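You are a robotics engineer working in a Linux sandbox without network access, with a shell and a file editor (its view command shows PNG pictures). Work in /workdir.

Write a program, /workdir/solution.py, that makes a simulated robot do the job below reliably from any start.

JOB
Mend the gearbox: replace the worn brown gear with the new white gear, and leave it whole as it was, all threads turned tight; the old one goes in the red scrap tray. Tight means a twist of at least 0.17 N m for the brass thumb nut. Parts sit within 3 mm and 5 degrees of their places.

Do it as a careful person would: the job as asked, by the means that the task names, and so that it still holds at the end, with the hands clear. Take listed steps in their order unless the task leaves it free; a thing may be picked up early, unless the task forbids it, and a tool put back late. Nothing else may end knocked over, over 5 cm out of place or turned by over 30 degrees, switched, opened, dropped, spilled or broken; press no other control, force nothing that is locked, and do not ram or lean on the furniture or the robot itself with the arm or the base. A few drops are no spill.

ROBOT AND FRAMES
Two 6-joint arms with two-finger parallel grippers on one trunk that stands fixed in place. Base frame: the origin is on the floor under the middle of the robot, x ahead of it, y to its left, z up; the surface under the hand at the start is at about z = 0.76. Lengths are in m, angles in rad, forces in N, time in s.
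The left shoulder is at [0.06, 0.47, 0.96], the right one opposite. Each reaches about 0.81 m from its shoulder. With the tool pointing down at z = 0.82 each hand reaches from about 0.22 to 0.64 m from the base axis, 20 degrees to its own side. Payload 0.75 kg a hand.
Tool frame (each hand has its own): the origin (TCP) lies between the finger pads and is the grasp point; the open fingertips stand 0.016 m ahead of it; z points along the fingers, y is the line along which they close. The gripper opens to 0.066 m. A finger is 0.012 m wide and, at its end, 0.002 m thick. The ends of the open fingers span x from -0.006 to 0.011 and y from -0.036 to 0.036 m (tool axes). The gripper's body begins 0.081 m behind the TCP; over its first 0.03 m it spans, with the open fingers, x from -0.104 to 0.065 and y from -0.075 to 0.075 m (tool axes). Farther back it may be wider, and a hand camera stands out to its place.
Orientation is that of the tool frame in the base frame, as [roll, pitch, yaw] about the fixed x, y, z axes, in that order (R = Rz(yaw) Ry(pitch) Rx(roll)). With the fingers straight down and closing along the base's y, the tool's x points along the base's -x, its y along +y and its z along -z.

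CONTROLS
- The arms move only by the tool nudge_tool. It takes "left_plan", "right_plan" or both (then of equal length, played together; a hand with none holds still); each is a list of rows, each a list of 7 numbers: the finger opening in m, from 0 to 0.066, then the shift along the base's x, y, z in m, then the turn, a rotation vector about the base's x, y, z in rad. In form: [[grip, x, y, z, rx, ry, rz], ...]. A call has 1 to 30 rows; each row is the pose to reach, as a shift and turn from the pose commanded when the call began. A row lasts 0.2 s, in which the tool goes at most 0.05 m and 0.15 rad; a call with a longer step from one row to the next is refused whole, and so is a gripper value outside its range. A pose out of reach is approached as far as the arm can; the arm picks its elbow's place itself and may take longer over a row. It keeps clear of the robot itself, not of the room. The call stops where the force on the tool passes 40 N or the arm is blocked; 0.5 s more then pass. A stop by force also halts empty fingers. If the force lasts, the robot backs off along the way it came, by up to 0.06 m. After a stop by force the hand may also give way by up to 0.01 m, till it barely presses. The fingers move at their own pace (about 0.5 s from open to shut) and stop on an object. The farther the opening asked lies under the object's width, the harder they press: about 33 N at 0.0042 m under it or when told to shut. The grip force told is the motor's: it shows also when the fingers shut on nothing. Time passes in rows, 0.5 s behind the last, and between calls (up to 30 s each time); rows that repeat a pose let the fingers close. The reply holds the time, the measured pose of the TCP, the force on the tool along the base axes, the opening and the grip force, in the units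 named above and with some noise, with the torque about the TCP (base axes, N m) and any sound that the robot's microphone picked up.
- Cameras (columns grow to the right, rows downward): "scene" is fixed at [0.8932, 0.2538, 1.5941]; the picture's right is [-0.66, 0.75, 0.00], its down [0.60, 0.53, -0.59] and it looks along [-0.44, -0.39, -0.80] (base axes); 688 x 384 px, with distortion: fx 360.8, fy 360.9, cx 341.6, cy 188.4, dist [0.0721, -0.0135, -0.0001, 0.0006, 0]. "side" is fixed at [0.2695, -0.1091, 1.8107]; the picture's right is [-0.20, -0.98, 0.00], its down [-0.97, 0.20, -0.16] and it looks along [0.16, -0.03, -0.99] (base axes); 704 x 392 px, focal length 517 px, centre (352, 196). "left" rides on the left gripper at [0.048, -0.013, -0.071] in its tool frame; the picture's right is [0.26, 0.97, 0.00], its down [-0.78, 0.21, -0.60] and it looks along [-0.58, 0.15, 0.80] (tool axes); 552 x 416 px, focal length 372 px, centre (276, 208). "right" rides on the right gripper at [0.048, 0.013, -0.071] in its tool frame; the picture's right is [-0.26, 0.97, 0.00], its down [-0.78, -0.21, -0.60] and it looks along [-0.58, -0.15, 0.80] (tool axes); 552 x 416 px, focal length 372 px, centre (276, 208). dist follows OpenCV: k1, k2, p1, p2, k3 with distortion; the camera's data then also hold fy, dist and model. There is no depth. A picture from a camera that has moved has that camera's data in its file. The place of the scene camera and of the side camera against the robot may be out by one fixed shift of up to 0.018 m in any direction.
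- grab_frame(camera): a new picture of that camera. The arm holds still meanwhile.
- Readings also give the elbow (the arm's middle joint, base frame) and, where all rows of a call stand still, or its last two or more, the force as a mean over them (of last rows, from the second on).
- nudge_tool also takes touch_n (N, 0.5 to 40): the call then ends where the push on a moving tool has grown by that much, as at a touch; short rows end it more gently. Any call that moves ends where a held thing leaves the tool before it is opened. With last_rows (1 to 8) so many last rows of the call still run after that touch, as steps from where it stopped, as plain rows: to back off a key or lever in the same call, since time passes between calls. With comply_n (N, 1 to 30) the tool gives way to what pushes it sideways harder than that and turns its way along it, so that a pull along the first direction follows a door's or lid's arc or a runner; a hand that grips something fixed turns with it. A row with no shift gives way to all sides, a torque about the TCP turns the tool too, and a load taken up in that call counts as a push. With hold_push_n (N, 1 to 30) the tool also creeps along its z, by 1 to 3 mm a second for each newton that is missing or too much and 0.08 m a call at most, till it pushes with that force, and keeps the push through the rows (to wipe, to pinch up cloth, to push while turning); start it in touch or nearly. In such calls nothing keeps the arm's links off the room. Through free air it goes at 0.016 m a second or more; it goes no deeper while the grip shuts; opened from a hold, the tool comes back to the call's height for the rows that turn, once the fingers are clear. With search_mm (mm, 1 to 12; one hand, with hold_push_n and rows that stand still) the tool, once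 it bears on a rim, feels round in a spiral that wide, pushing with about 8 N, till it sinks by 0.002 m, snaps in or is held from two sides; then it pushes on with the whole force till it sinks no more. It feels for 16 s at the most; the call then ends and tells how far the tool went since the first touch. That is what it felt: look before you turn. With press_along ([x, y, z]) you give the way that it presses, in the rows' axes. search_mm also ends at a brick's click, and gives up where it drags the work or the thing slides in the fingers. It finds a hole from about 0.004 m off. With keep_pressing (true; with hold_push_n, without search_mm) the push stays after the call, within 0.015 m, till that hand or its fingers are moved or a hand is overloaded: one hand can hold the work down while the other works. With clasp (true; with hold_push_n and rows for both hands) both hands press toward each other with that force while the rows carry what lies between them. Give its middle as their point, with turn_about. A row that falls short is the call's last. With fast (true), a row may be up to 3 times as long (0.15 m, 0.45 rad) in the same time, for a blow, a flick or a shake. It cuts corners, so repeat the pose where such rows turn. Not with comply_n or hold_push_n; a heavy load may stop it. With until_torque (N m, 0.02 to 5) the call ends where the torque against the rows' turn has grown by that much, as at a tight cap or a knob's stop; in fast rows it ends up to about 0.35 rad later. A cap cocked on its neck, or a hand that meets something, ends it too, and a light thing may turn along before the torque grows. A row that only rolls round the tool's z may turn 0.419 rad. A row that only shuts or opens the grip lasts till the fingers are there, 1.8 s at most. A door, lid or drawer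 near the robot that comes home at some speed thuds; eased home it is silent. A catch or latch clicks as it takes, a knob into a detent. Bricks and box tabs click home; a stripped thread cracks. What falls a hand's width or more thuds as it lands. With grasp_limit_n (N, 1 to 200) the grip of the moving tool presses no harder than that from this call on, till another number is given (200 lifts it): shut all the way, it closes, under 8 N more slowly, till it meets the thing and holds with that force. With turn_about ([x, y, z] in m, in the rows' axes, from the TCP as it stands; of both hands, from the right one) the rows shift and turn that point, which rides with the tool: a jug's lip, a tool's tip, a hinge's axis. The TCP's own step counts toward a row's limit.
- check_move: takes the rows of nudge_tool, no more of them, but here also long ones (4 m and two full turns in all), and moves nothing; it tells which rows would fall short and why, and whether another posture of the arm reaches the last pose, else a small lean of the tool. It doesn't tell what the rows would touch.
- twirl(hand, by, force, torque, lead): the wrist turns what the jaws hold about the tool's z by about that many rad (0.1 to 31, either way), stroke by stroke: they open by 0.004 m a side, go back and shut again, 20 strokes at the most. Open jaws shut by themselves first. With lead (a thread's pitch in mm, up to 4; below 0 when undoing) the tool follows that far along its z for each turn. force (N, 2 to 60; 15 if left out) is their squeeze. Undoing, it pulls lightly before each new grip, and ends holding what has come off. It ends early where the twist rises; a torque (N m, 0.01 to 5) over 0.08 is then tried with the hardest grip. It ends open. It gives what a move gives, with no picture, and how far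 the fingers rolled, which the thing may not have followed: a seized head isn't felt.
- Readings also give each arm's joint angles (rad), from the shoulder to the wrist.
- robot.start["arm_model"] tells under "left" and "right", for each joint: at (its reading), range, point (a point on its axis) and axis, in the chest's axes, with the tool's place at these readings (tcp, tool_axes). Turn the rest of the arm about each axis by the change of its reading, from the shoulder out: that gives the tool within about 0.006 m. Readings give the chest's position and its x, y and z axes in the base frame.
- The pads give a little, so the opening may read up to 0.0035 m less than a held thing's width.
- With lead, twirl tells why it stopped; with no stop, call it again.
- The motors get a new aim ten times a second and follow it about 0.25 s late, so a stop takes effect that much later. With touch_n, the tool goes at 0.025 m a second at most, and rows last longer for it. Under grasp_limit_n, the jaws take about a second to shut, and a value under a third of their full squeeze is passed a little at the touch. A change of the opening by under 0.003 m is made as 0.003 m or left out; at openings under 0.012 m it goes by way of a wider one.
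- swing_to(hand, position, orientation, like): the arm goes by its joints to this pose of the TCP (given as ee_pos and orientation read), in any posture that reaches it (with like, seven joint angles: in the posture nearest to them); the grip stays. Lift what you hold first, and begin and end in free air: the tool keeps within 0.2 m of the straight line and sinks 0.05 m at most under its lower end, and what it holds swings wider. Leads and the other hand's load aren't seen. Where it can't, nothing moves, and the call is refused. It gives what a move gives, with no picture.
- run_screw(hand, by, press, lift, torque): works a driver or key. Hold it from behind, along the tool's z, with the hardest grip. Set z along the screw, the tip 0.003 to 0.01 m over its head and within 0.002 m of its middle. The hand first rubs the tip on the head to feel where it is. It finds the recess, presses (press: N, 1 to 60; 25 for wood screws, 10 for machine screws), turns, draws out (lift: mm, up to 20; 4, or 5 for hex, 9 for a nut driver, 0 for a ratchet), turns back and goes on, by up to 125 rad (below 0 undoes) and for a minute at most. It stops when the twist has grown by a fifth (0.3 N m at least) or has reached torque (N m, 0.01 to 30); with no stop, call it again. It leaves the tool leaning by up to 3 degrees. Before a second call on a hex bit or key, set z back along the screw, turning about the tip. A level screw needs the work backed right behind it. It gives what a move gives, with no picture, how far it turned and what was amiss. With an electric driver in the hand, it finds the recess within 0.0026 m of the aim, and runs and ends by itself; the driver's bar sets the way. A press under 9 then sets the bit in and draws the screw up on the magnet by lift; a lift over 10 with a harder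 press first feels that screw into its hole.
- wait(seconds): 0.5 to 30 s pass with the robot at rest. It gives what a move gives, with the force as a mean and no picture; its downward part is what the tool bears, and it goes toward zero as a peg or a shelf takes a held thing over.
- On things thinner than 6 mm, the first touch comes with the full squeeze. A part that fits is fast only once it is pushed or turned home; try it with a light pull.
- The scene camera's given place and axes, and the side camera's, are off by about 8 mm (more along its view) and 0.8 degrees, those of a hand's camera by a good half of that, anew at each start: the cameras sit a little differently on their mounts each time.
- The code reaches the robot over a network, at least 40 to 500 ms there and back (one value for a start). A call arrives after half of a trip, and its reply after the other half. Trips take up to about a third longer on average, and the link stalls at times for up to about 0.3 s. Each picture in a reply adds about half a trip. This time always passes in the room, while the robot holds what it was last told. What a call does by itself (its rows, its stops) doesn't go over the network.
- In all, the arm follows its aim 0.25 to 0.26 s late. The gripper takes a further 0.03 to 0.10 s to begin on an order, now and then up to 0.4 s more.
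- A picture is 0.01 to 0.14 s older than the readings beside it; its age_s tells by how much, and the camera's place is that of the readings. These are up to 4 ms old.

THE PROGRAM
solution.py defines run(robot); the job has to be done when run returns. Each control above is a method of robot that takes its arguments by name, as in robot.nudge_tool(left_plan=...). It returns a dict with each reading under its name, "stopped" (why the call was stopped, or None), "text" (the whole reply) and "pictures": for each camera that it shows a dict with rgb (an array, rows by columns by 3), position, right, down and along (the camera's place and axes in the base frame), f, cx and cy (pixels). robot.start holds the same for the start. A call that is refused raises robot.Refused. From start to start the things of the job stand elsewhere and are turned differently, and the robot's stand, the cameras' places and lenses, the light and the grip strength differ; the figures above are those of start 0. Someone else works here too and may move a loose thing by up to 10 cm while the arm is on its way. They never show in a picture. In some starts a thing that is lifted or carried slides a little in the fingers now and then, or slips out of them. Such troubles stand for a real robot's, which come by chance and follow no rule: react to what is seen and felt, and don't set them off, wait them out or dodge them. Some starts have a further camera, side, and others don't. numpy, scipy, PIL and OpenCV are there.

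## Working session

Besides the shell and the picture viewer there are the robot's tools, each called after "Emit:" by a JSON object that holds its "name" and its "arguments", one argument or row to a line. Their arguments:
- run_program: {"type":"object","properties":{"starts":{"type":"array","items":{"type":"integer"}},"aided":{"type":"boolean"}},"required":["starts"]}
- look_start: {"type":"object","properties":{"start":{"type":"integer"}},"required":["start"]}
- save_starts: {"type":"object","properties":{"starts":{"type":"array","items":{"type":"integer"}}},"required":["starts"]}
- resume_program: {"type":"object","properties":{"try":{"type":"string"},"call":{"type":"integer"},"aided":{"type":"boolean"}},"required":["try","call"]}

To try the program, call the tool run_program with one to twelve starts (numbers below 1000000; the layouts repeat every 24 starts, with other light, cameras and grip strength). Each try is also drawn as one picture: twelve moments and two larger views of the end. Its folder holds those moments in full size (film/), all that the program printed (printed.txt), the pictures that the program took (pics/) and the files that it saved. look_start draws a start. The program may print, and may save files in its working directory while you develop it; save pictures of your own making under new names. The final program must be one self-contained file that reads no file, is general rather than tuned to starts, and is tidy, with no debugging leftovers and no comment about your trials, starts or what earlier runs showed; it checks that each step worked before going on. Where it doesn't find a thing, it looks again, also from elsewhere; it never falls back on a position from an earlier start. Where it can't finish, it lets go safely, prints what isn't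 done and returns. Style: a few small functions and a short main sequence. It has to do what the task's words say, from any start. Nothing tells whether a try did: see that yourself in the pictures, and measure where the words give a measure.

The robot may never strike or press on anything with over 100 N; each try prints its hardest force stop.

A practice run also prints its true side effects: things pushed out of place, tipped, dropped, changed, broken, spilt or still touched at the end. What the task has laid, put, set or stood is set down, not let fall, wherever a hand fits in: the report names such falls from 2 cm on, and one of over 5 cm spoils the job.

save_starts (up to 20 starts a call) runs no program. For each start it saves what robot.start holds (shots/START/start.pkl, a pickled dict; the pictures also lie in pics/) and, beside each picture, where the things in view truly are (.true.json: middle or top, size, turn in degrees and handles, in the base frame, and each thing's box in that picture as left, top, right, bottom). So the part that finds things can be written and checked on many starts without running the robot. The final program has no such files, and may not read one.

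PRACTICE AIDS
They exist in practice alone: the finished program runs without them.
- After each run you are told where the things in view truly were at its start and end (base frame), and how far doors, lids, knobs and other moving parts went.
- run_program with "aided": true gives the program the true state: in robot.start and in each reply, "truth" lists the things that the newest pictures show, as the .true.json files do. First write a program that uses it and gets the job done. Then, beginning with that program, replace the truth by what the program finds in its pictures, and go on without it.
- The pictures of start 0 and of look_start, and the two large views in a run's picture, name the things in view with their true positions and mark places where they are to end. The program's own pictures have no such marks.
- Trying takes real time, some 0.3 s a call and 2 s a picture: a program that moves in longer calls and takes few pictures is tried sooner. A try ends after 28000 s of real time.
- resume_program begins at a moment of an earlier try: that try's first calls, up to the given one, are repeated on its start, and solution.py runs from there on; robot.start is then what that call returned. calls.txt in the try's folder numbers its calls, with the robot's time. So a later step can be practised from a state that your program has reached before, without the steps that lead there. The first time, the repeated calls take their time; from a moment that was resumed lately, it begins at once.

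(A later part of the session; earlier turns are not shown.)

View /workdir/v/side_a.png

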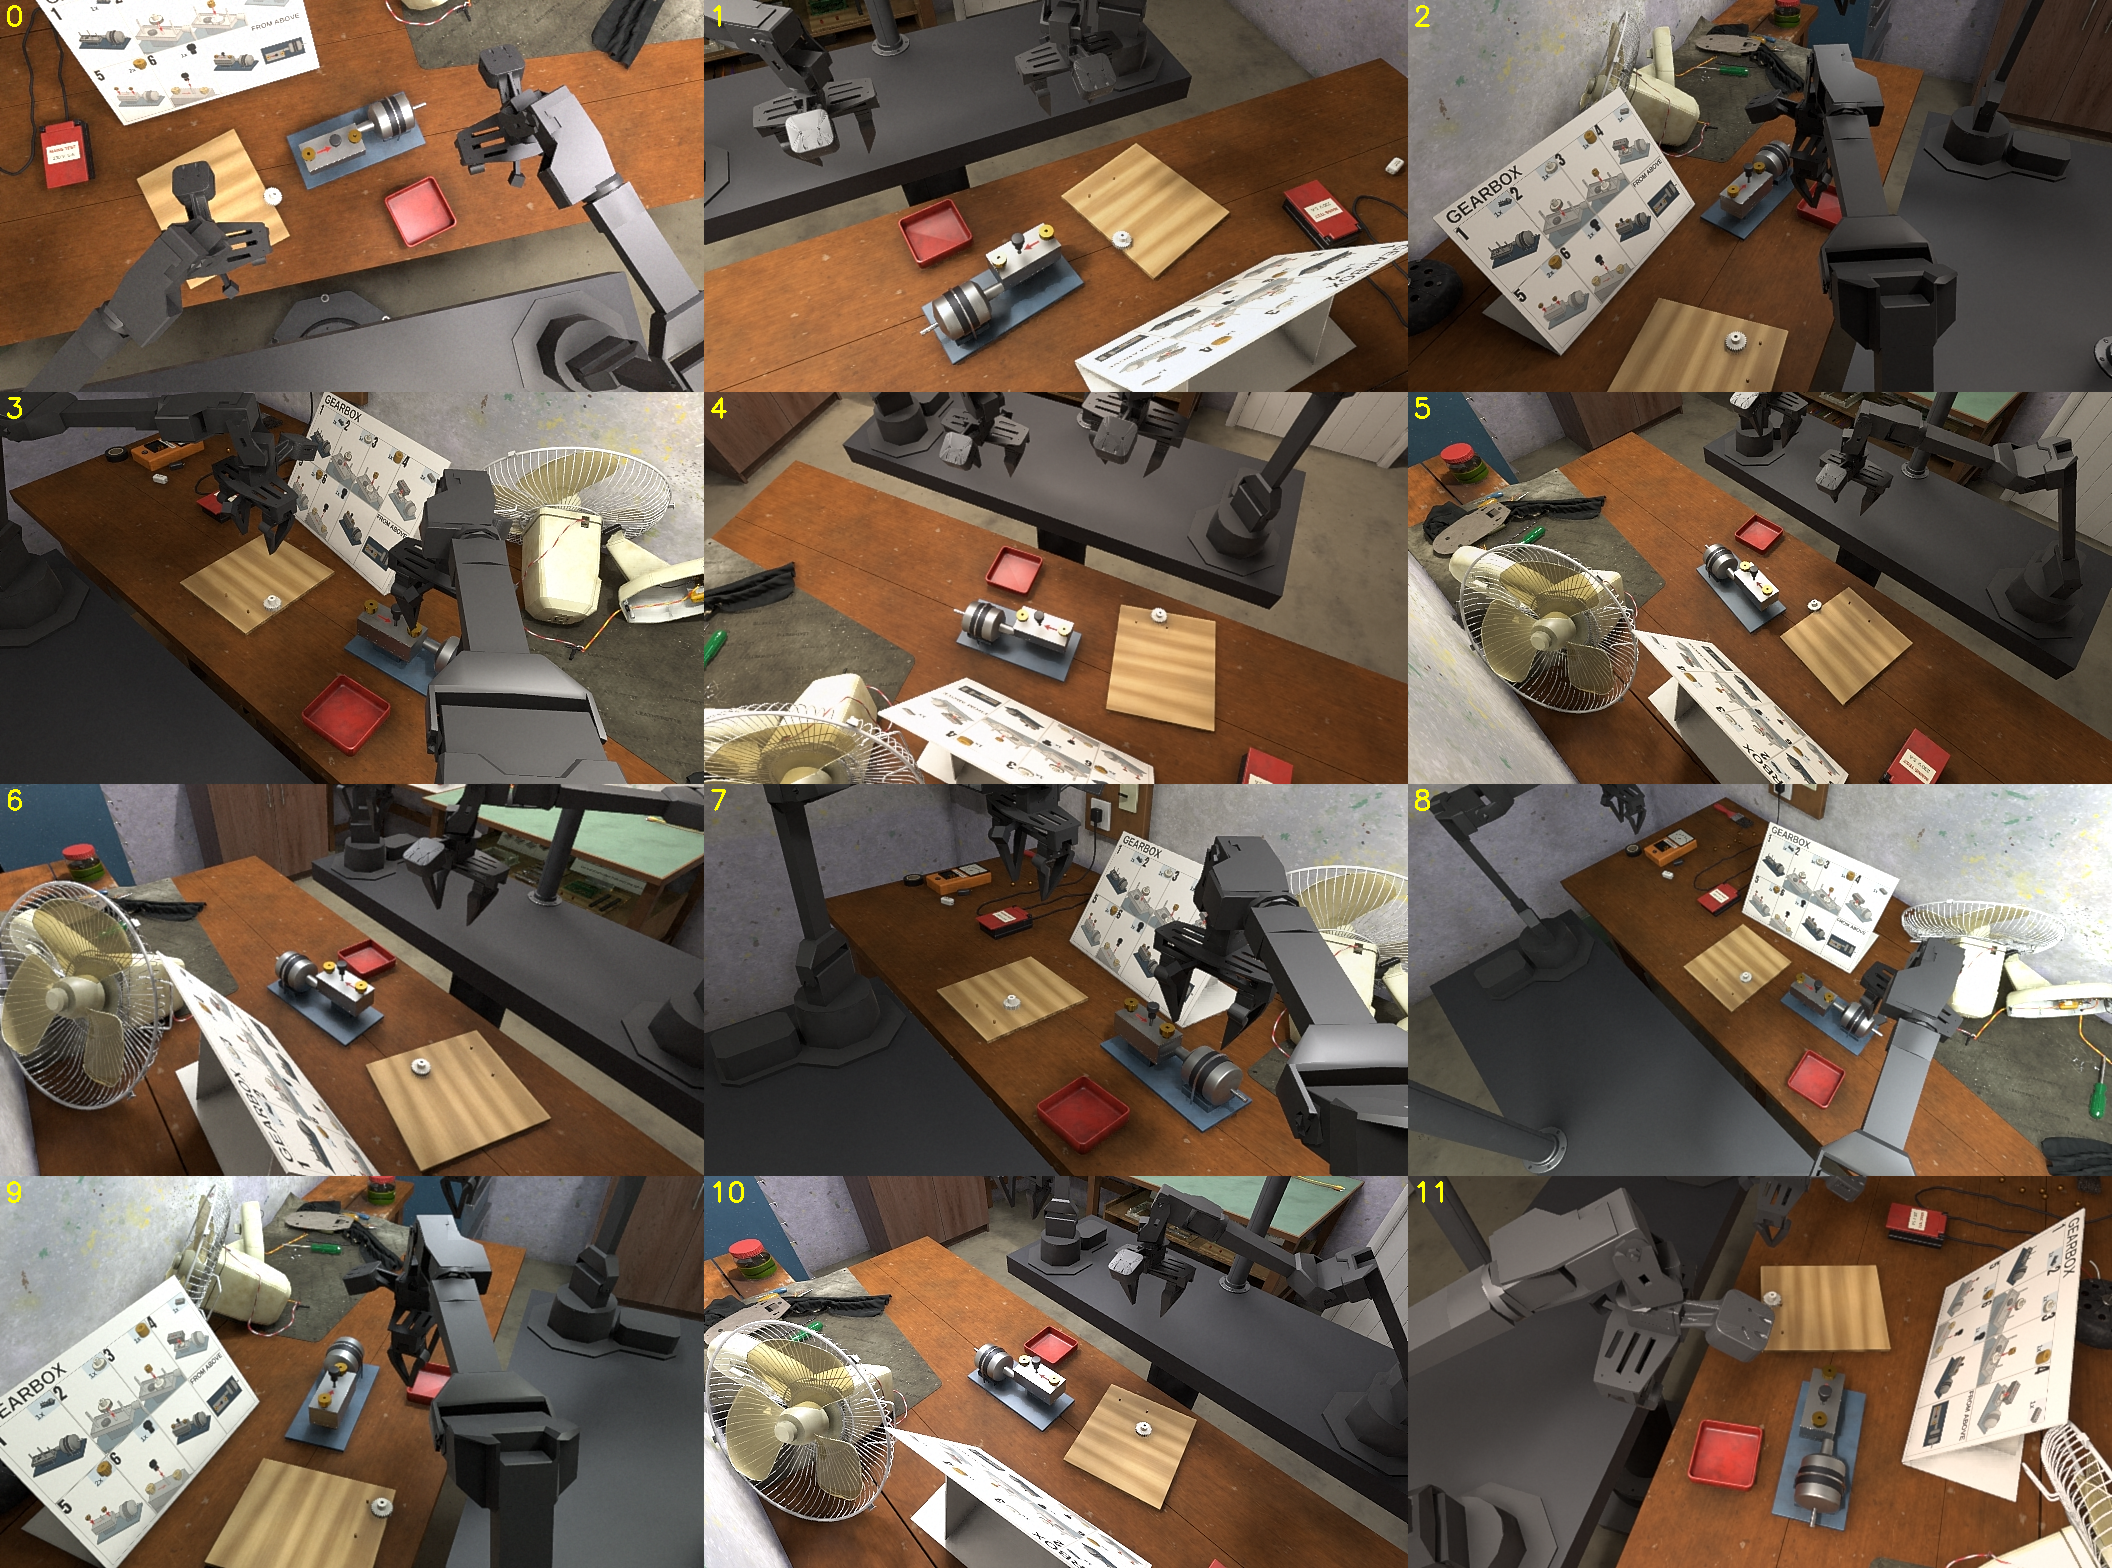

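View /workdir/v/scene_a.png

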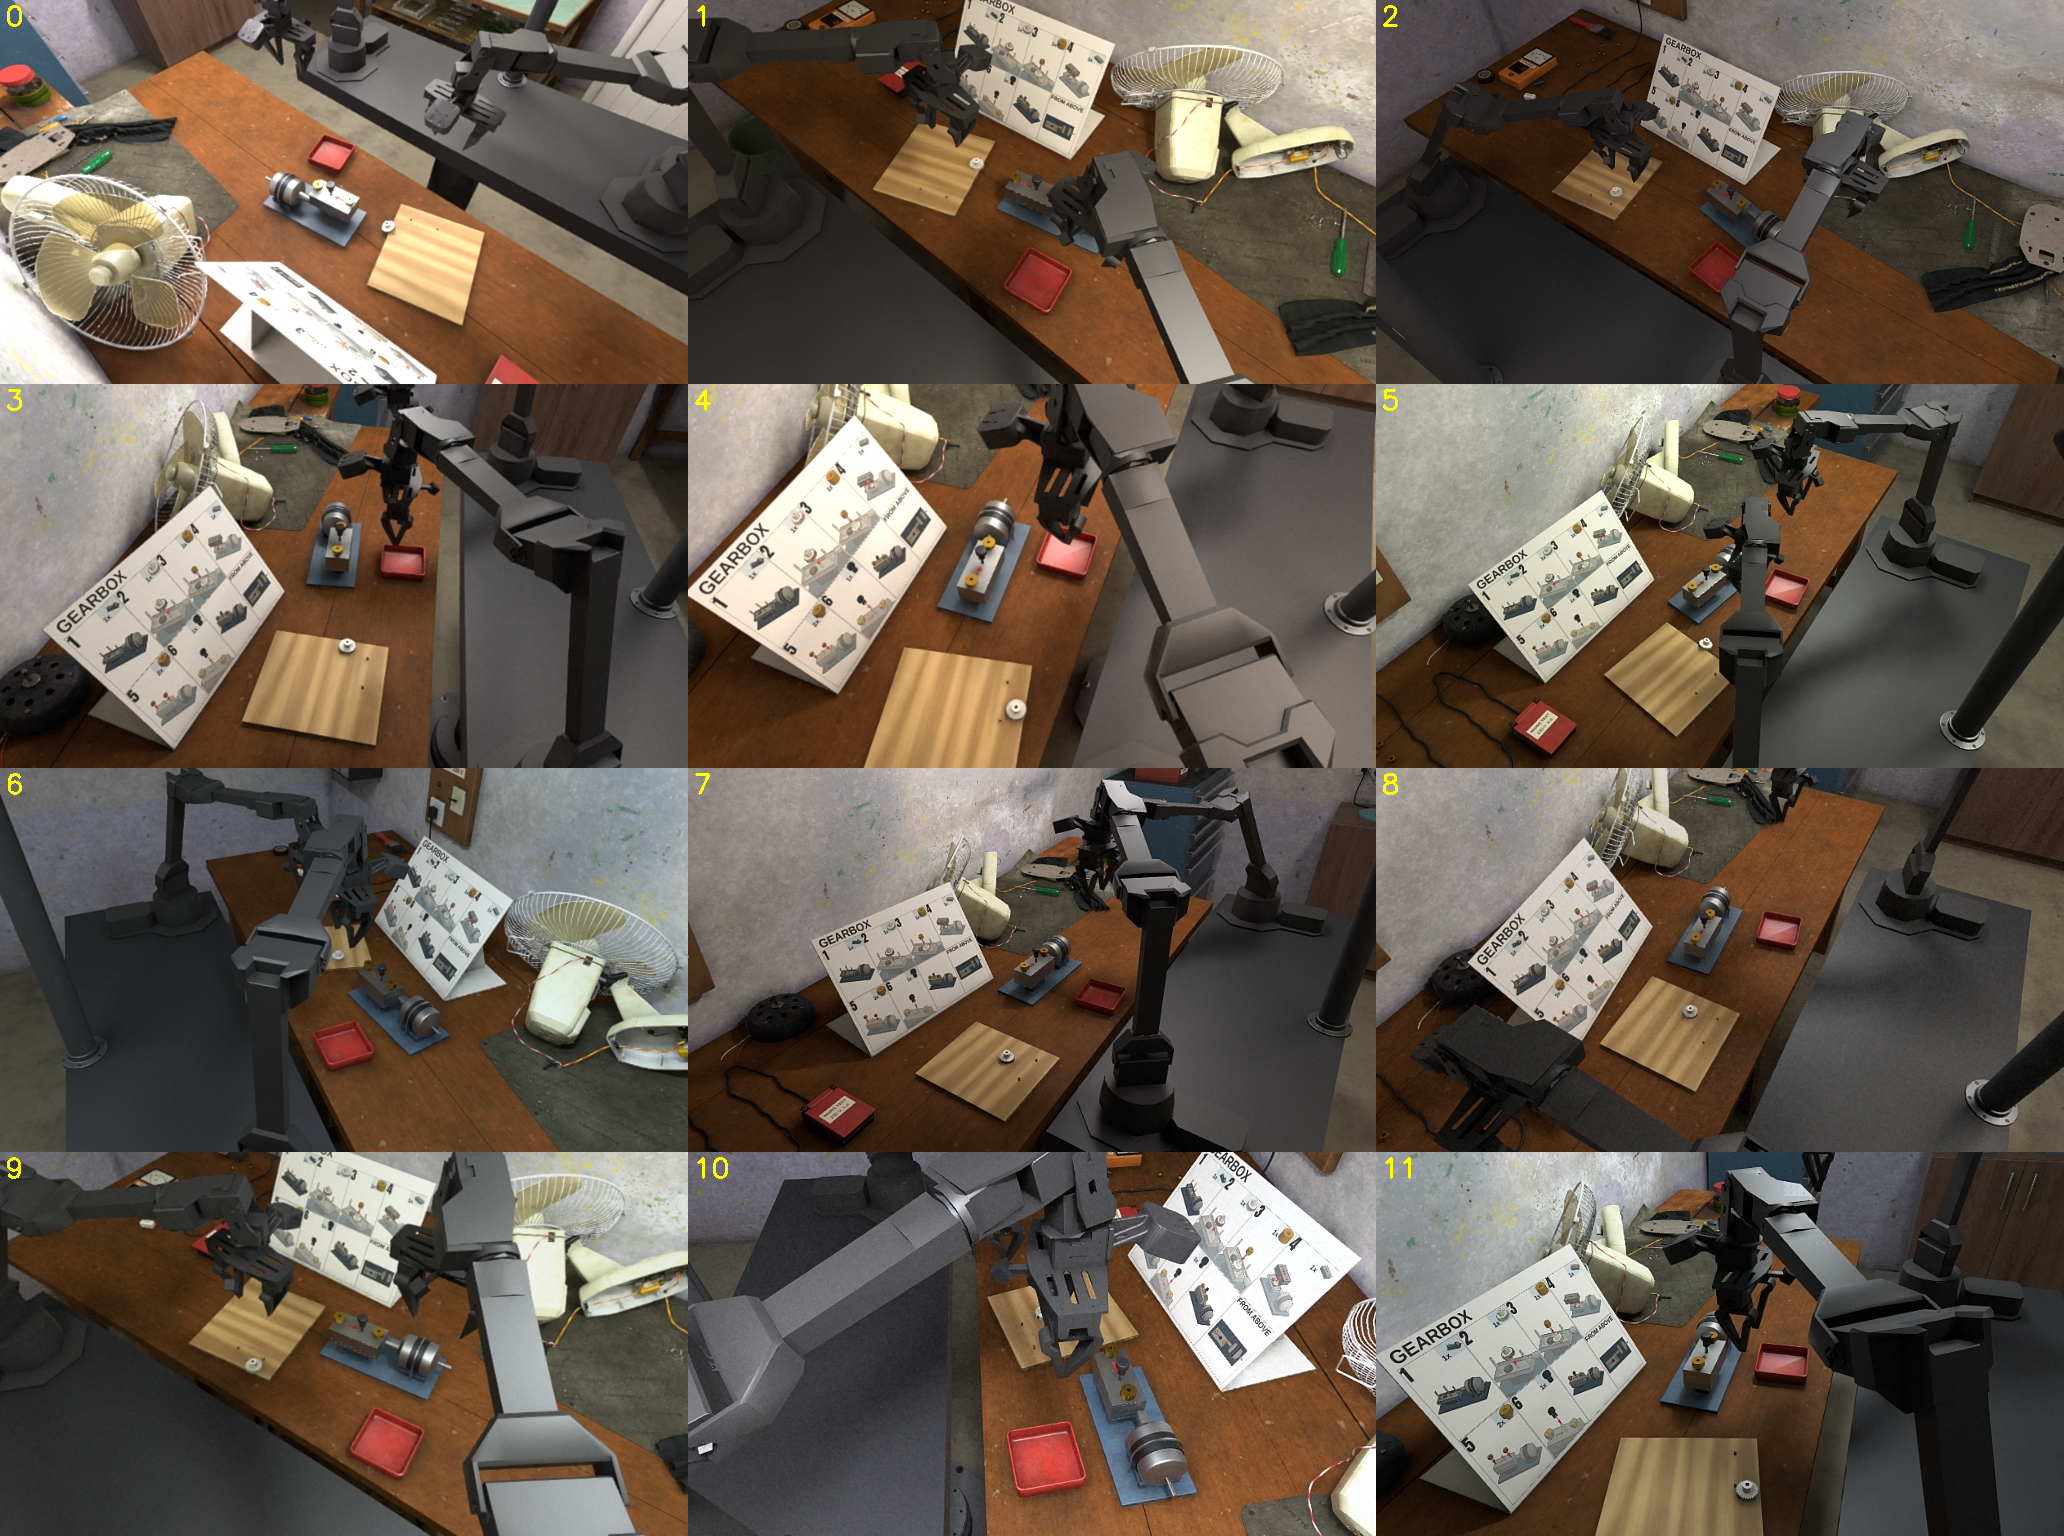

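```bash
cd /workdir; cat > lib0.py <<'E'
import numpy as np, json, pickle
from scipy.spatial.transform import Rotation as Rot
DOWN = np.diag([-1.,1,-1])
def R_of(r,h): return Rot.from_euler('xyz', r[h+'_orientation']).as_matrix()
def P_of(r,h): return np.array(r[h+'_ee_pos'])
def Rz(a): return Rot.from_rotvec([0,0,a]).as_matrix()
def Ry(a): return Rot.from_rotvec([0,a,0]).as_matrix()
def Rx(a): return Rot.from_rotvec([a,0,0]).as_matrix()
class Arm:
    def __init__(s, robot, h):
        s.robot=robot; s.h=h; s.r=robot.start
        s.p=P_of(s.r,h); s.R=R_of(s.r,h); s.g=0.066
    def go(s,p=None,R=None,g=None,step=0.03,hold=1,**kw):
        p=s.p if p is None else np.array(p,float); R=s.R if R is None else R; g=s.g if g is None else g
        d=p-s.p; w=Rot.from_matrix(R@s.R.T).as_rotvec()
        n=int(max(1,np.ceil(np.linalg.norm(d)/step),np.ceil(np.linalg.norm(w)/0.12)))
        rows=[[g,*(d*k/n),*(w*k/n)] for k in range(1,n+1)]
        rows+= [rows[-1]]*hold
        rows=[[float(x) for x in r] for r in rows]
        s.r=s.robot.nudge_tool(**{s.h+'_plan':rows},**kw)
        s.p=p; s.R=R; s.g=g
        return s.r
    def err(s):
        return np.round((P_of(s.r,s.h)-s.p)*1000,1), np.round(np.degrees(Rot.from_matrix(R_of(s.r,s.h)@s.R.T).as_rotvec()),2)
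E
cat lib0.py > solution.py; cat >> solution.py <<'E'
def run(robot):
    L=Arm(robot,'left')
    print(robot.start.keys()); print(robot.start.get('truth'))
    for y in (0.42,0.32,0.22):
        r=L.go([0.53,y,1.03],Ry(-0.3)@DOWN); print(r['text']); print(r.keys(), L.err())
        r=robot.grab_frame(camera='left'); print(r['text'], r.keys())
    for y in (0.42,0.32,0.22):
        r=L.go([0.57,y,1.08],Ry(-0.3)@DOWN); print(L.err())
        r=robot.grab_frame(camera='left')
    r=L.go([0.42,0.1,1.0],DOWN); print(L.err())
    r=robot.grab_frame(camera='left')
    r=L.go([0.44,0.09,0.93],DOWN); print(L.err())
    r=robot.grab_frame(camera='left')
    r=L.go([0.44,0.09,0.93],Rz(-0.8)@DOWN); print(L.err())
    r=robot.grab_frame(camera='left')
    r=L.go([0.44,0.09,0.93],Rz(-0.8)@DOWN,g=0.0,hold=3); print(L.err())
    r=robot.grab_frame(camera='left')
    print(r.get('truth'))
E
```

```text
(no output)
```

Emit:
{"name": "run_program", "arguments": {
  "starts": [1],
  "aided": true
}}

```text
start 1: the program ran to its end; ended at 31 s after 20 calls; force stops 0; side effects: none; picture: runs/003_start1/film.png
truly, at the start (base frame, m): motor on its service plate middle [0.493, 0.029, 0.818], turned -79.0 degrees; new white gear middle [0.473, 0.279, 0.779], turned 102.0 degrees; gearbox cover middle [0.466, 0.09, 0.831], turned -79.0 degrees; brass thumb nut middle [0.457, 0.135, 0.855], turned -79.0 degrees; brass thumb nut middle [0.475, 0.045, 0.855], turned -79.0 degrees; pull knob middle [0.467, 0.082, 0.877], turned -79.0 degrees; red scrap tray top [0.323, -0.037, 0.764], turned -82.0 degrees; red scrap tray middle [0.323, -0.037, 0.774], turned -82.0 degrees; service board middle [0.412, 0.361, 0.768], turned -71.0 degrees; leaflet middle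 [0.723, 0.323, 0.893], turned -85.0 degrees
truly, at the end (base frame, m): motor on its service plate middle [0.493, 0.029, 0.818], turned -79.0 degrees; new white gear middle [0.473, 0.279, 0.779], turned 102.0 degrees; gearbox cover middle [0.466, 0.09, 0.831], turned -79.0 degrees; brass thumb nut middle [0.457, 0.135, 0.855], turned -79.0 degrees; brass thumb nut middle [0.475, 0.045, 0.855], turned -79.0 degrees; pull knob middle [0.467, 0.082, 0.877], turned -79.0 degrees; red scrap tray top [0.323, -0.037, 0.764], turned -82.0 degrees; red scrap tray middle [0.323, -0.037, 0.774], turned -82.0 degrees; service board middle [0.412, 0.361, 0.768], turned -71.0 degrees; leaflet middle [0.723, 0.323, 0.893], turned -85.0 degrees; upper loop-side guard clip middle [0.783, 0.027, 1.06], turned to 80.0 degrees (shut 0.0, open 80.0); red motor lead middle [0.755, -0.097, 0.832]; fan head middle [0.82, -0.104, 0.861], turned to 0.1 degrees (shut 0.0, open 35.0); taped splice middle [0.714, -0.207, 0.765], turned -90.0 degrees
truly, parts that move: test block lid turns from 0 (shut) to 100 (open) degrees: -0 at the start, -0 to -0 on the way, -0 at the end; upper loop-side guard clip turns from 0 (shut) to 80 (open) degrees: 80 at the start, 80 to 80 on the way, 80 at the end; lower loop-side guard clip turns from 0 (shut) to 80 (open) degrees: 80 at the start, 80 to 80 on the way, 80 at the end; fan rotor turns from 0 (shut) to 360 (open) degrees: -0.1 at the start, -0.1 to -0.1 on the way, -0.1 at the end; fan head turns from 0 (shut) to 35 (open) degrees: 0.1 at the start, 0.1 to 0.1 on the way, 0.1 at the end
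0.48,  1.32,  0.18]))
(array([-0.4, -1.2, -3. ]), array([-0.36,  0.75, -0.32]))
(array([ 1.5, -1.3, -4.4]), array([-0.09,  0.57, -0.35]))
(array([ 1.6, -0.1, -4.2]), array([ 0.21, -0.12, -0.43]))
(array([-1.3, -0.7,  1.4]), array([-0.21, -0.52, -0.09]))
(array([-2.4,  0.1, -2.3]), array([-0.17,  0.76, -0.03]))
(array([-2. , -0.6, -3.2]), array([-0.38,  0.72, -0.15]))
[{'name': 'motor on its service plate', 'centre': [0.493, 0.029, 0.818], 'size': [0.28, 0.12, 0.116], 'yaw': -79.0, 'tilt': 0, 'foot_top_z': [0.76, 0.876]}, {'name': 'new white gear', 'centre': [0.473, 0.279, 0.779], 'size': [0.035, 0.035, 0.021], 'yaw': 102.0, 'tilt': 0, 'foot_top_z': [0.769, 0.79]}, {'name': 'gearbox cover', 'centre': [0.466, 0.09, 0.831], 'size': [0.115, 0.056, 0.03], 'yaw': -79.0, 'tilt': 0, 'foot_top_z': [0.816, 0.846]}, {'name': 'brass thumb nut', 'centre': [0.457, 0.135, 0.855], 'size': [0.025, 0.025, 0.019], 'yaw': -79.0, 'tilt': 0, 'foot_top_z': [0.846, 0.865]}, {'name': 'brass thumb nut', 'centre': [0.475, 0.045, 0.855], 'size': [0.025, 0.025, 0.019], 'yaw': -79.0, 'tilt': 0, 'foot_top_z': [0.846, 0.865]}, {'name': 'pull knob', 'centre': [0.467, 0.082, 0.877], 'size': [0.022, 0.022, 0.026], 'yaw': -79.0, 'tilt': 0, 'foot_top_z': [0.864, 0.89]}, {'name': 'red scrap tray', 'top': [0.323, -0.037, 0.764], 'size': [0.1, 0.1], 'yaw': -82.0}, {'name': 'red scrap tray', 'centre': [0.323, -0.037, 0.774], 'size': [0.11, 0.11, 0.028], 'yaw': -82.0, 'tilt': 0, 'foot_top_z': [0.76, 0.788]}, {'name': 'service board', 'centre': [0.412, 0.361, 0.768], 'size': [0.22, 0.25, 0.017], 'yaw': -71.0, 'tilt': 0, 'foot_top_z': [0.76, 0.777]}, {'name': 'leaflet', 'centre': [0.723, 0.323, 0.893], 'size': [0.42, 0.193, 0.265], 'yaw': -85.0, 'tilt': 0, 'foot_top_z': [0.76, 1.025]}, {'name': 'upper loop-side guard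 clip', 'centre': [0.783, 0.027, 1.06], 'handles': [[0.78, 0.027, 1.062]], 'moves': 'turns', 'axis': [0.11, -0.83, 0.54], 'pivot': [0.79, 0.025, 1.057], 'now': 80.0, 'shut_open': [0.0, 80.0]}, {'name': 'red motor lead', 'centre': [0.755, -0.097, 0.832], 'corners': [[0.849, -0.114, 0.95], [0.771, -0.047, 0.79], [0.706, -0.126, 0.764], [0.729, -0.207, 0.767]], 'top_z': 0.95}, {'name': 'fan head', 'centre': [0.82, -0.104, 0.861], 'moves': 'turns', 'axis': [0.55, -0.83, -0.09], 'pivot': [0.888, -0.123, 0.89], 'now': 0.1, 'shut_open': [0.0, 35.0]}, {'name': 'taped splice', 'centre': [0.714, -0.207, 0.765], 'size': [0.031, 0.042, 0.007], 'yaw': -90.0, 'tilt': 0, 'foot_top_z': [0.761, 0.769]}]
```

```bash
cd /workdir; ls -R runs/003_start1 | head -80; cat runs/003_start1/calls.txt; head -c 6000 runs/003_start1/printed.txt
```

```text
runs/003_start1:
calls.txt
film
film.png
pics
printed.txt
solution.py

runs/003_start1/film:
00_0s.png
01_6s.png
02_6s.png
03_12s.png
04_12s.png
05_17s.png
06_17s.png
07_23s.png
08_23s.png
09_30s.png
10_30s.png
11_31s.png

runs/003_start1/pics:
000_left.json
000_left.png
000_right.json
000_right.png
000_scene.json
000_scene.png
000_side.json
000_side.png
002_left.json
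002_left.png
005_left.json
005_left.png
007_left.json
007_left.png
010_left.json
010_left.png
012_left.json
012_left.png
015_left.json
015_left.png
017_left.json
017_left.png
020_left.json
020_left.png
022_left.json
022_left.png
025_left.json
025_left.png
1 2.8 s nudge_tool
2 3.4 s grab_frame
3 5.7 s nudge_tool
4 6.2 s grab_frame
5 8.4 s nudge_tool
6 9.0 s grab_frame
7 11.9 s nudge_tool
8 12.5 s grab_frame
9 14.7 s nudge_tool
10 15.2 s grab_frame
11 17.4 s nudge_tool
12 17.9 s grab_frame
13 20.7 s nudge_tool
14 21.2 s grab_frame
15 23.3 s nudge_tool
16 23.8 s grab_frame
17 26.7 s nudge_tool
18 27.3 s grab_frame
19 29.7 s nudge_tool
20 30.2 s grab_frame
dict_keys(['stopped', 'text', 'time', 'left_ee_pos', 'left_orientation', 'left_force', 'left_torque', 'left_gripper_width', 'left_finger_force', 'left_joint angles', 'left_elbow', 'right_ee_pos', 'right_orientation', 'right_force', 'right_torque', 'right_gripper_width', 'right_finger_force', 'right_joint angles', 'right_elbow', 'chest position', 'chest axes', 'truth', 'pictures', 'arm_model'])
[{'name': 'motor on its service plate', 'centre': [0.493, 0.029, 0.818], 'size': [0.28, 0.12, 0.116], 'yaw': -79.0, 'tilt': 0, 'foot_top_z': [0.76, 0.876]}, {'name': 'new white gear', 'centre': [0.473, 0.279, 0.779], 'size': [0.035, 0.035, 0.021], 'yaw': 102.0, 'tilt': 0, 'foot_top_z': [0.769, 0.79]}, {'name': 'gearbox cover', 'centre': [0.466, 0.09, 0.831], 'size': [0.115, 0.056, 0.03], 'yaw': -79.0, 'tilt': 0, 'foot_top_z': [0.816, 0.846]}, {'name': 'brass thumb nut', 'centre': [0.457, 0.135, 0.855], 'size': [0.025, 0.025, 0.019], 'yaw': -79.0, 'tilt': 0, 'foot_top_z': [0.846, 0.865]}, {'name': 'brass thumb nut', 'centre': [0.475, 0.045, 0.855], 'size': [0.025, 0.025, 0.019], 'yaw': -79.0, 'tilt': 0, 'foot_top_z': [0.846, 0.865]},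 {'name': 'pull knob', 'centre': [0.467, 0.082, 0.877], 'size': [0.022, 0.022, 0.026], 'yaw': -79.0, 'tilt': 0, 'foot_top_z': [0.864, 0.89]}, {'name': 'red scrap tray', 'top': [0.323, -0.037, 0.764], 'size': [0.1, 0.1], 'yaw': -82.0}, {'name': 'red scrap tray', 'centre': [0.323, -0.037, 0.774], 'size': [0.11, 0.11, 0.028], 'yaw': -82.0, 'tilt': 0, 'foot_top_z': [0.76, 0.788]}, {'name': 'service board', 'centre': [0.412, 0.361, 0.768], 'size': [0.22, 0.25, 0.017], 'yaw': -71.0, 'tilt': 0, 'foot_top_z': [0.76, 0.777]}, {'name': 'leaflet', 'centre': [0.723, 0.323, 0.893], 'size': [0.42, 0.193, 0.265], 'yaw': -85.0, 'tilt': 0, 'foot_top_z': [0.76, 1.025]}]
time: 2.8
left_ee_pos: [0.5275, 0.4196, 1.0269]
left_orientation: [-3.131, 0.284, -3.138]
left_force: [-9.7, 1.1, -2.7]
left_torque: [0.04, 0.15, 0.05]
left_gripper_width: 0.066
left_finger_force: 0.0
left_joint angles: [0.117, 0.19, 0.0, 1.463, -0.026, 1.206, 0.124]
left_elbow: [0.1749, 0.456, 1.243]
right_ee_pos: [0.3282, -0.1305, 1.0384]
right_orientation: [-3.126, -0.012, -3.138]
right_force: [2.6, 3.2, 1.9]
right_torque: [-0.14, -0.01, -0.02]
right_gripper_width: 0.066
right_finger_force: 0.0
right_joint angles: [0.902, 0.267, 0.0, 1.29, 0.0, 1.604, 0.897]
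right_elbow: [0.1449, -0.363, 1.234]
left joints allow a turn about the tool's z of: [3.142, -2.793]
chest position: [-0.0, 0.0001, 0.9599]
chest axes: [[1.0, 0.0, 0.0], [0.0, 1.0, 0.0], [0.0, 0.0, 1.0]]
dict_keys(['stopped', 'text', 'time', 'left_ee_pos', 'left_orientation', 'left_force', 'left_torque', 'left_gripper_width', 'left_finger_force', 'left_joint angles', 'left_elbow', 'right_ee_pos', 'right_orientation', 'right_force', 'right_torque', 'right_gripper_width', 'right_finger_force', 'right_joint angles', 'right_elbow', "left joints allow a turn about the tool's z of", 'chest position', 'chest axes', 'truth', 'pictures']) (array([-2.5, -0.4, -3.1]), array([-0.58,  0.92,  0.03]))
taken dict_keys(['stopped', 'text', 'taken', 'truth', 'pictures'])
time: 5.7
left_ee_pos: [0.5283, 0.3208, 1.0271]
left_orientation: [-3.135, 0.288, 3.14]
left_force: [-9.3, 3.8, -3.8]
left_torque: [-0.08, -0.06, -0.08]
left_gripper_width: 0.066
left_finger_force: 0.1
left_joint angles: [0.344, 0.271, 0.0, 1.347, -0.094, 1.251, 0.36]
left_elbow: [0.1888, 0.424, 1.2331]
right_ee_pos: [0.3281, -0.1306, 1.0383]
right_orientation: [-3.126, -0.012, -3.138]
right_force: [2.1, 3.1, 1.4]
right_torque: [-0.1, -0.01, -0.01]
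right_gripper_width: 0.066
right_finger_force: 0.1
right_joint angles: [0.902, 0.267, 0.0, 1.29, 0.0, 1.604, 0.897]
right_elbow: [0.1449, -0.363, 1.234]
left joints allow a turn about the tool's z of: [3.316, -2.618]
chest position: [-0.0, 0.0001, 0.9599]
chest axes: [[1.0, 0.0, 0.0], [0.0, 1.0, 0.0], [0.0, 0.0, 1.0]]
dict_keys(['stopped', 'text', 'time', 'left_ee_pos', 'left_orientation', 'left_force', 'left_torque', 'left_gripper_width', 'left_finger_force', 'left_joint angles', 'left_elbow', 'right_ee_pos', 'right_orientation', 'right_force', 'right_torque', 'right_gripper_width', 'right_finger_force', 'right_joint angles', 'right_elbow', "left joints allow a turn about the tool's z of", 'chest position', 'chest axes', 'truth', 'pictures']) (array([-1.7,  0.8, -2.9]), array([-0.36,  0.69, -0.2 ]))
taken dict_keys(['stopped', 'text', 'taken', 'truth', 'pictures'])
time: 8.4
left_ee_pos: [0.5278, 0.2206, 1.0261]
left_orientation: [-3.14, 0.288, 3.138]
left_force: [-11.4, 7.0, -4.1]
left_torque: [-0.09, -0.06, -0.09]
left_gripper_width: 0.066
left_finger_force: 0.2
left_joint angles: [0.545, 0.438, 0.0, 1.096, -0.148, 1.361, 0.552]
left_elbow: [0.2151, 0.3759, 1.206]
right_ee_pos: [0.3281, -0.1306, 1.0382]
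right_orientation: [-3.126, -0.012, -3.138]
right_force: [1.9, 2.4, 0.3]
right_torque: [-0.1, 0.0, 0.01]
right_gripper_width: 0.066
right_finger_force: 0.0
right_joint angles: [0.902, 0.267, 0.0, 1.292, 0.0, 1.604, 0.897]
right_elbow: [0.1449, -0.363, 1.234]
left joints allow a turn about the tool's z of: [3.491, -2.443]
chest position: [-0.0, 0.0001, 0.9599]
chest axes: [[1.0, 0.0, 0.0], [0.0, 1.0, 0.0], [0.0, 0.0, 1.0]]
dict_keys(['stopped', 'text', 'time', 'left_ee_pos', 'left_orientation', 'left_force', 'left_torque', 'left_gripper_width', 'left_finger_force', 'left_joint angles', 'left_elbow', 'right_ee_pos', 'right_orientation', 'right_force', 'right_torque', 'right_gripper_width', 'right_finger_force', 'right_joint angles', 'right_elbow', "left joints allow a turn about the tool's z of", 'chest position', 'chest axes', 'truth', 'pictures']) (array([-2.2,  0.6, -3.9]), array([-0.09,  0.69, -0.23]))
taken dict_keys(['stopped', 'text', 'taken', 'truth', 'pictures'])
(array([ 0.3, -0.3, -6.9]), array([-0.48,  1.32,  0.18]))
(array([-0.4, -1.2, -3. ]), array([-0.36,  0.75, -0.32]))
(array([ 1.5, -1.3, -4.4]), array([-0.09,  0.57, -0.35]))
(array([ 1.6, -0.1, -4.2]), arr
```

View /workdir/runs/003_start1/film.png

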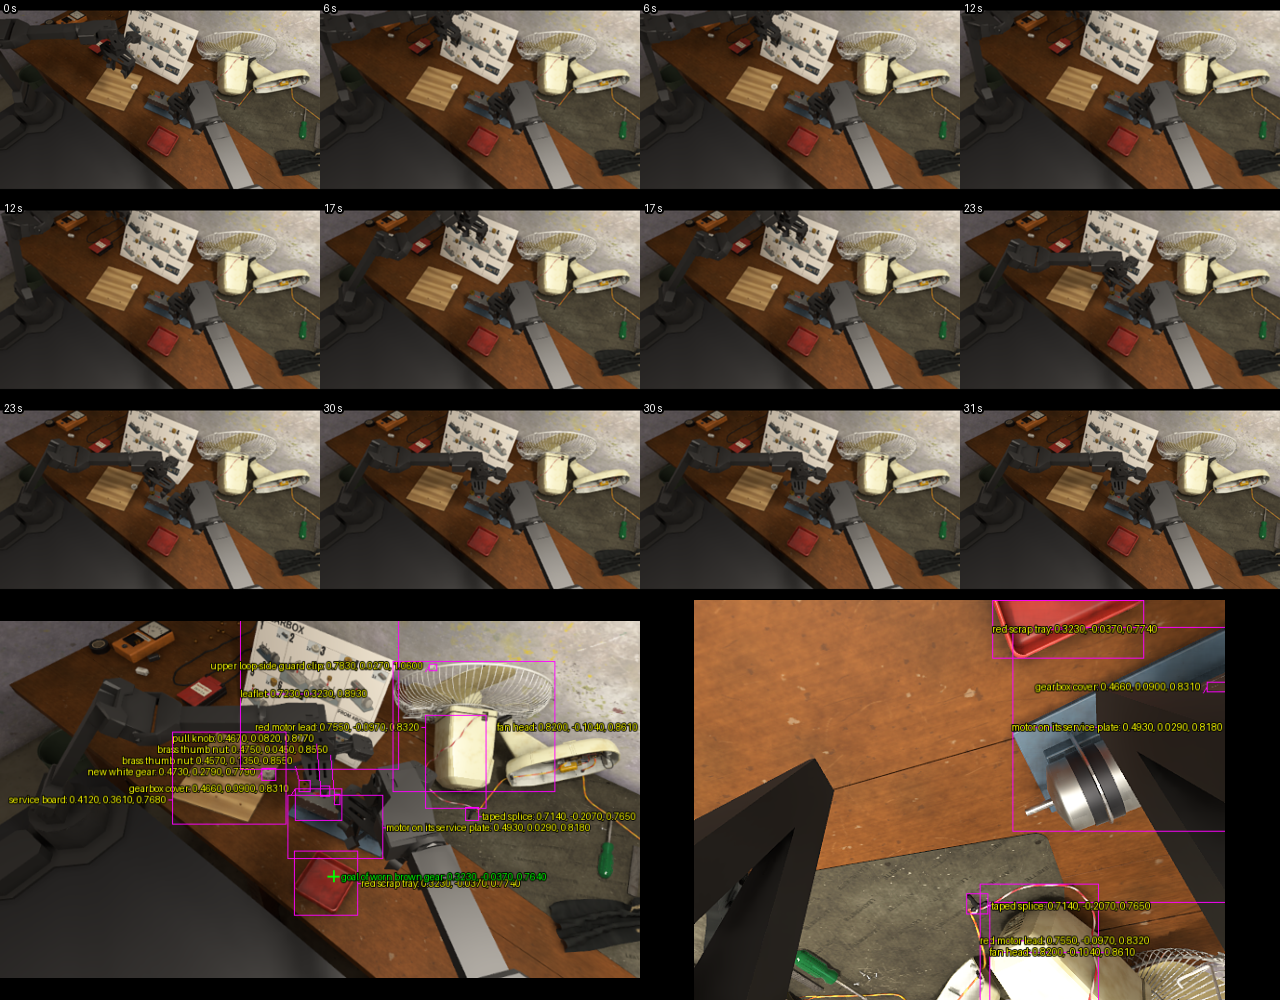

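```bash
cd /workdir; cat > mont.py <<'E'
import sys, cv2, numpy as np, os
def mont(files,out,cols=3,scale=1.0,rot=False,crop=None):
    ims=[]
    for f in files:
        im=cv2.imread(f)
        if crop: im=im[crop[1]:crop[3],crop[0]:crop[2]]
        if rot: im=im[::-1,::-1].copy()
        im=cv2.resize(im,None,fx=scale,fy=scale,interpolation=cv2.INTER_CUBIC)
        cv2.putText(im,os.path.basename(f)[:-4],(5,18),0,0.6,(0,255,255),2)
        ims.append(im)
    H=max(i.shape[0] for i in ims); W=max(i.shape[1] for i in ims)
    ims=[np.pad(i,((0,H-i.shape[0]),(0,W-i.shape[1]),(0,0))) for i in ims]
    while len(ims)%cols: ims.append(np.zeros_like(ims[0]))
    cv2.imwrite(out,np.vstack([np.hstack(ims[i:i+cols]) for i in range(0,len(ims),cols)]))
if __name__=='__main__':
    mont(sys.argv[4:],sys.argv[1],int(sys.argv[2]),float(sys.argv[3]))
E
python3 -c "
from mont import *
d='runs/003_start1/pics/'
mont([d+f'{k:03d}_left.png' for k in (2,5,7,10,12,15)],'v/a.png',3,1.25,True)
mont([d+f'{k:03d}_left.png' for k in (17,20,22,25)],'v/b.png',2,1.5)
"
```

```text
(no output)
```

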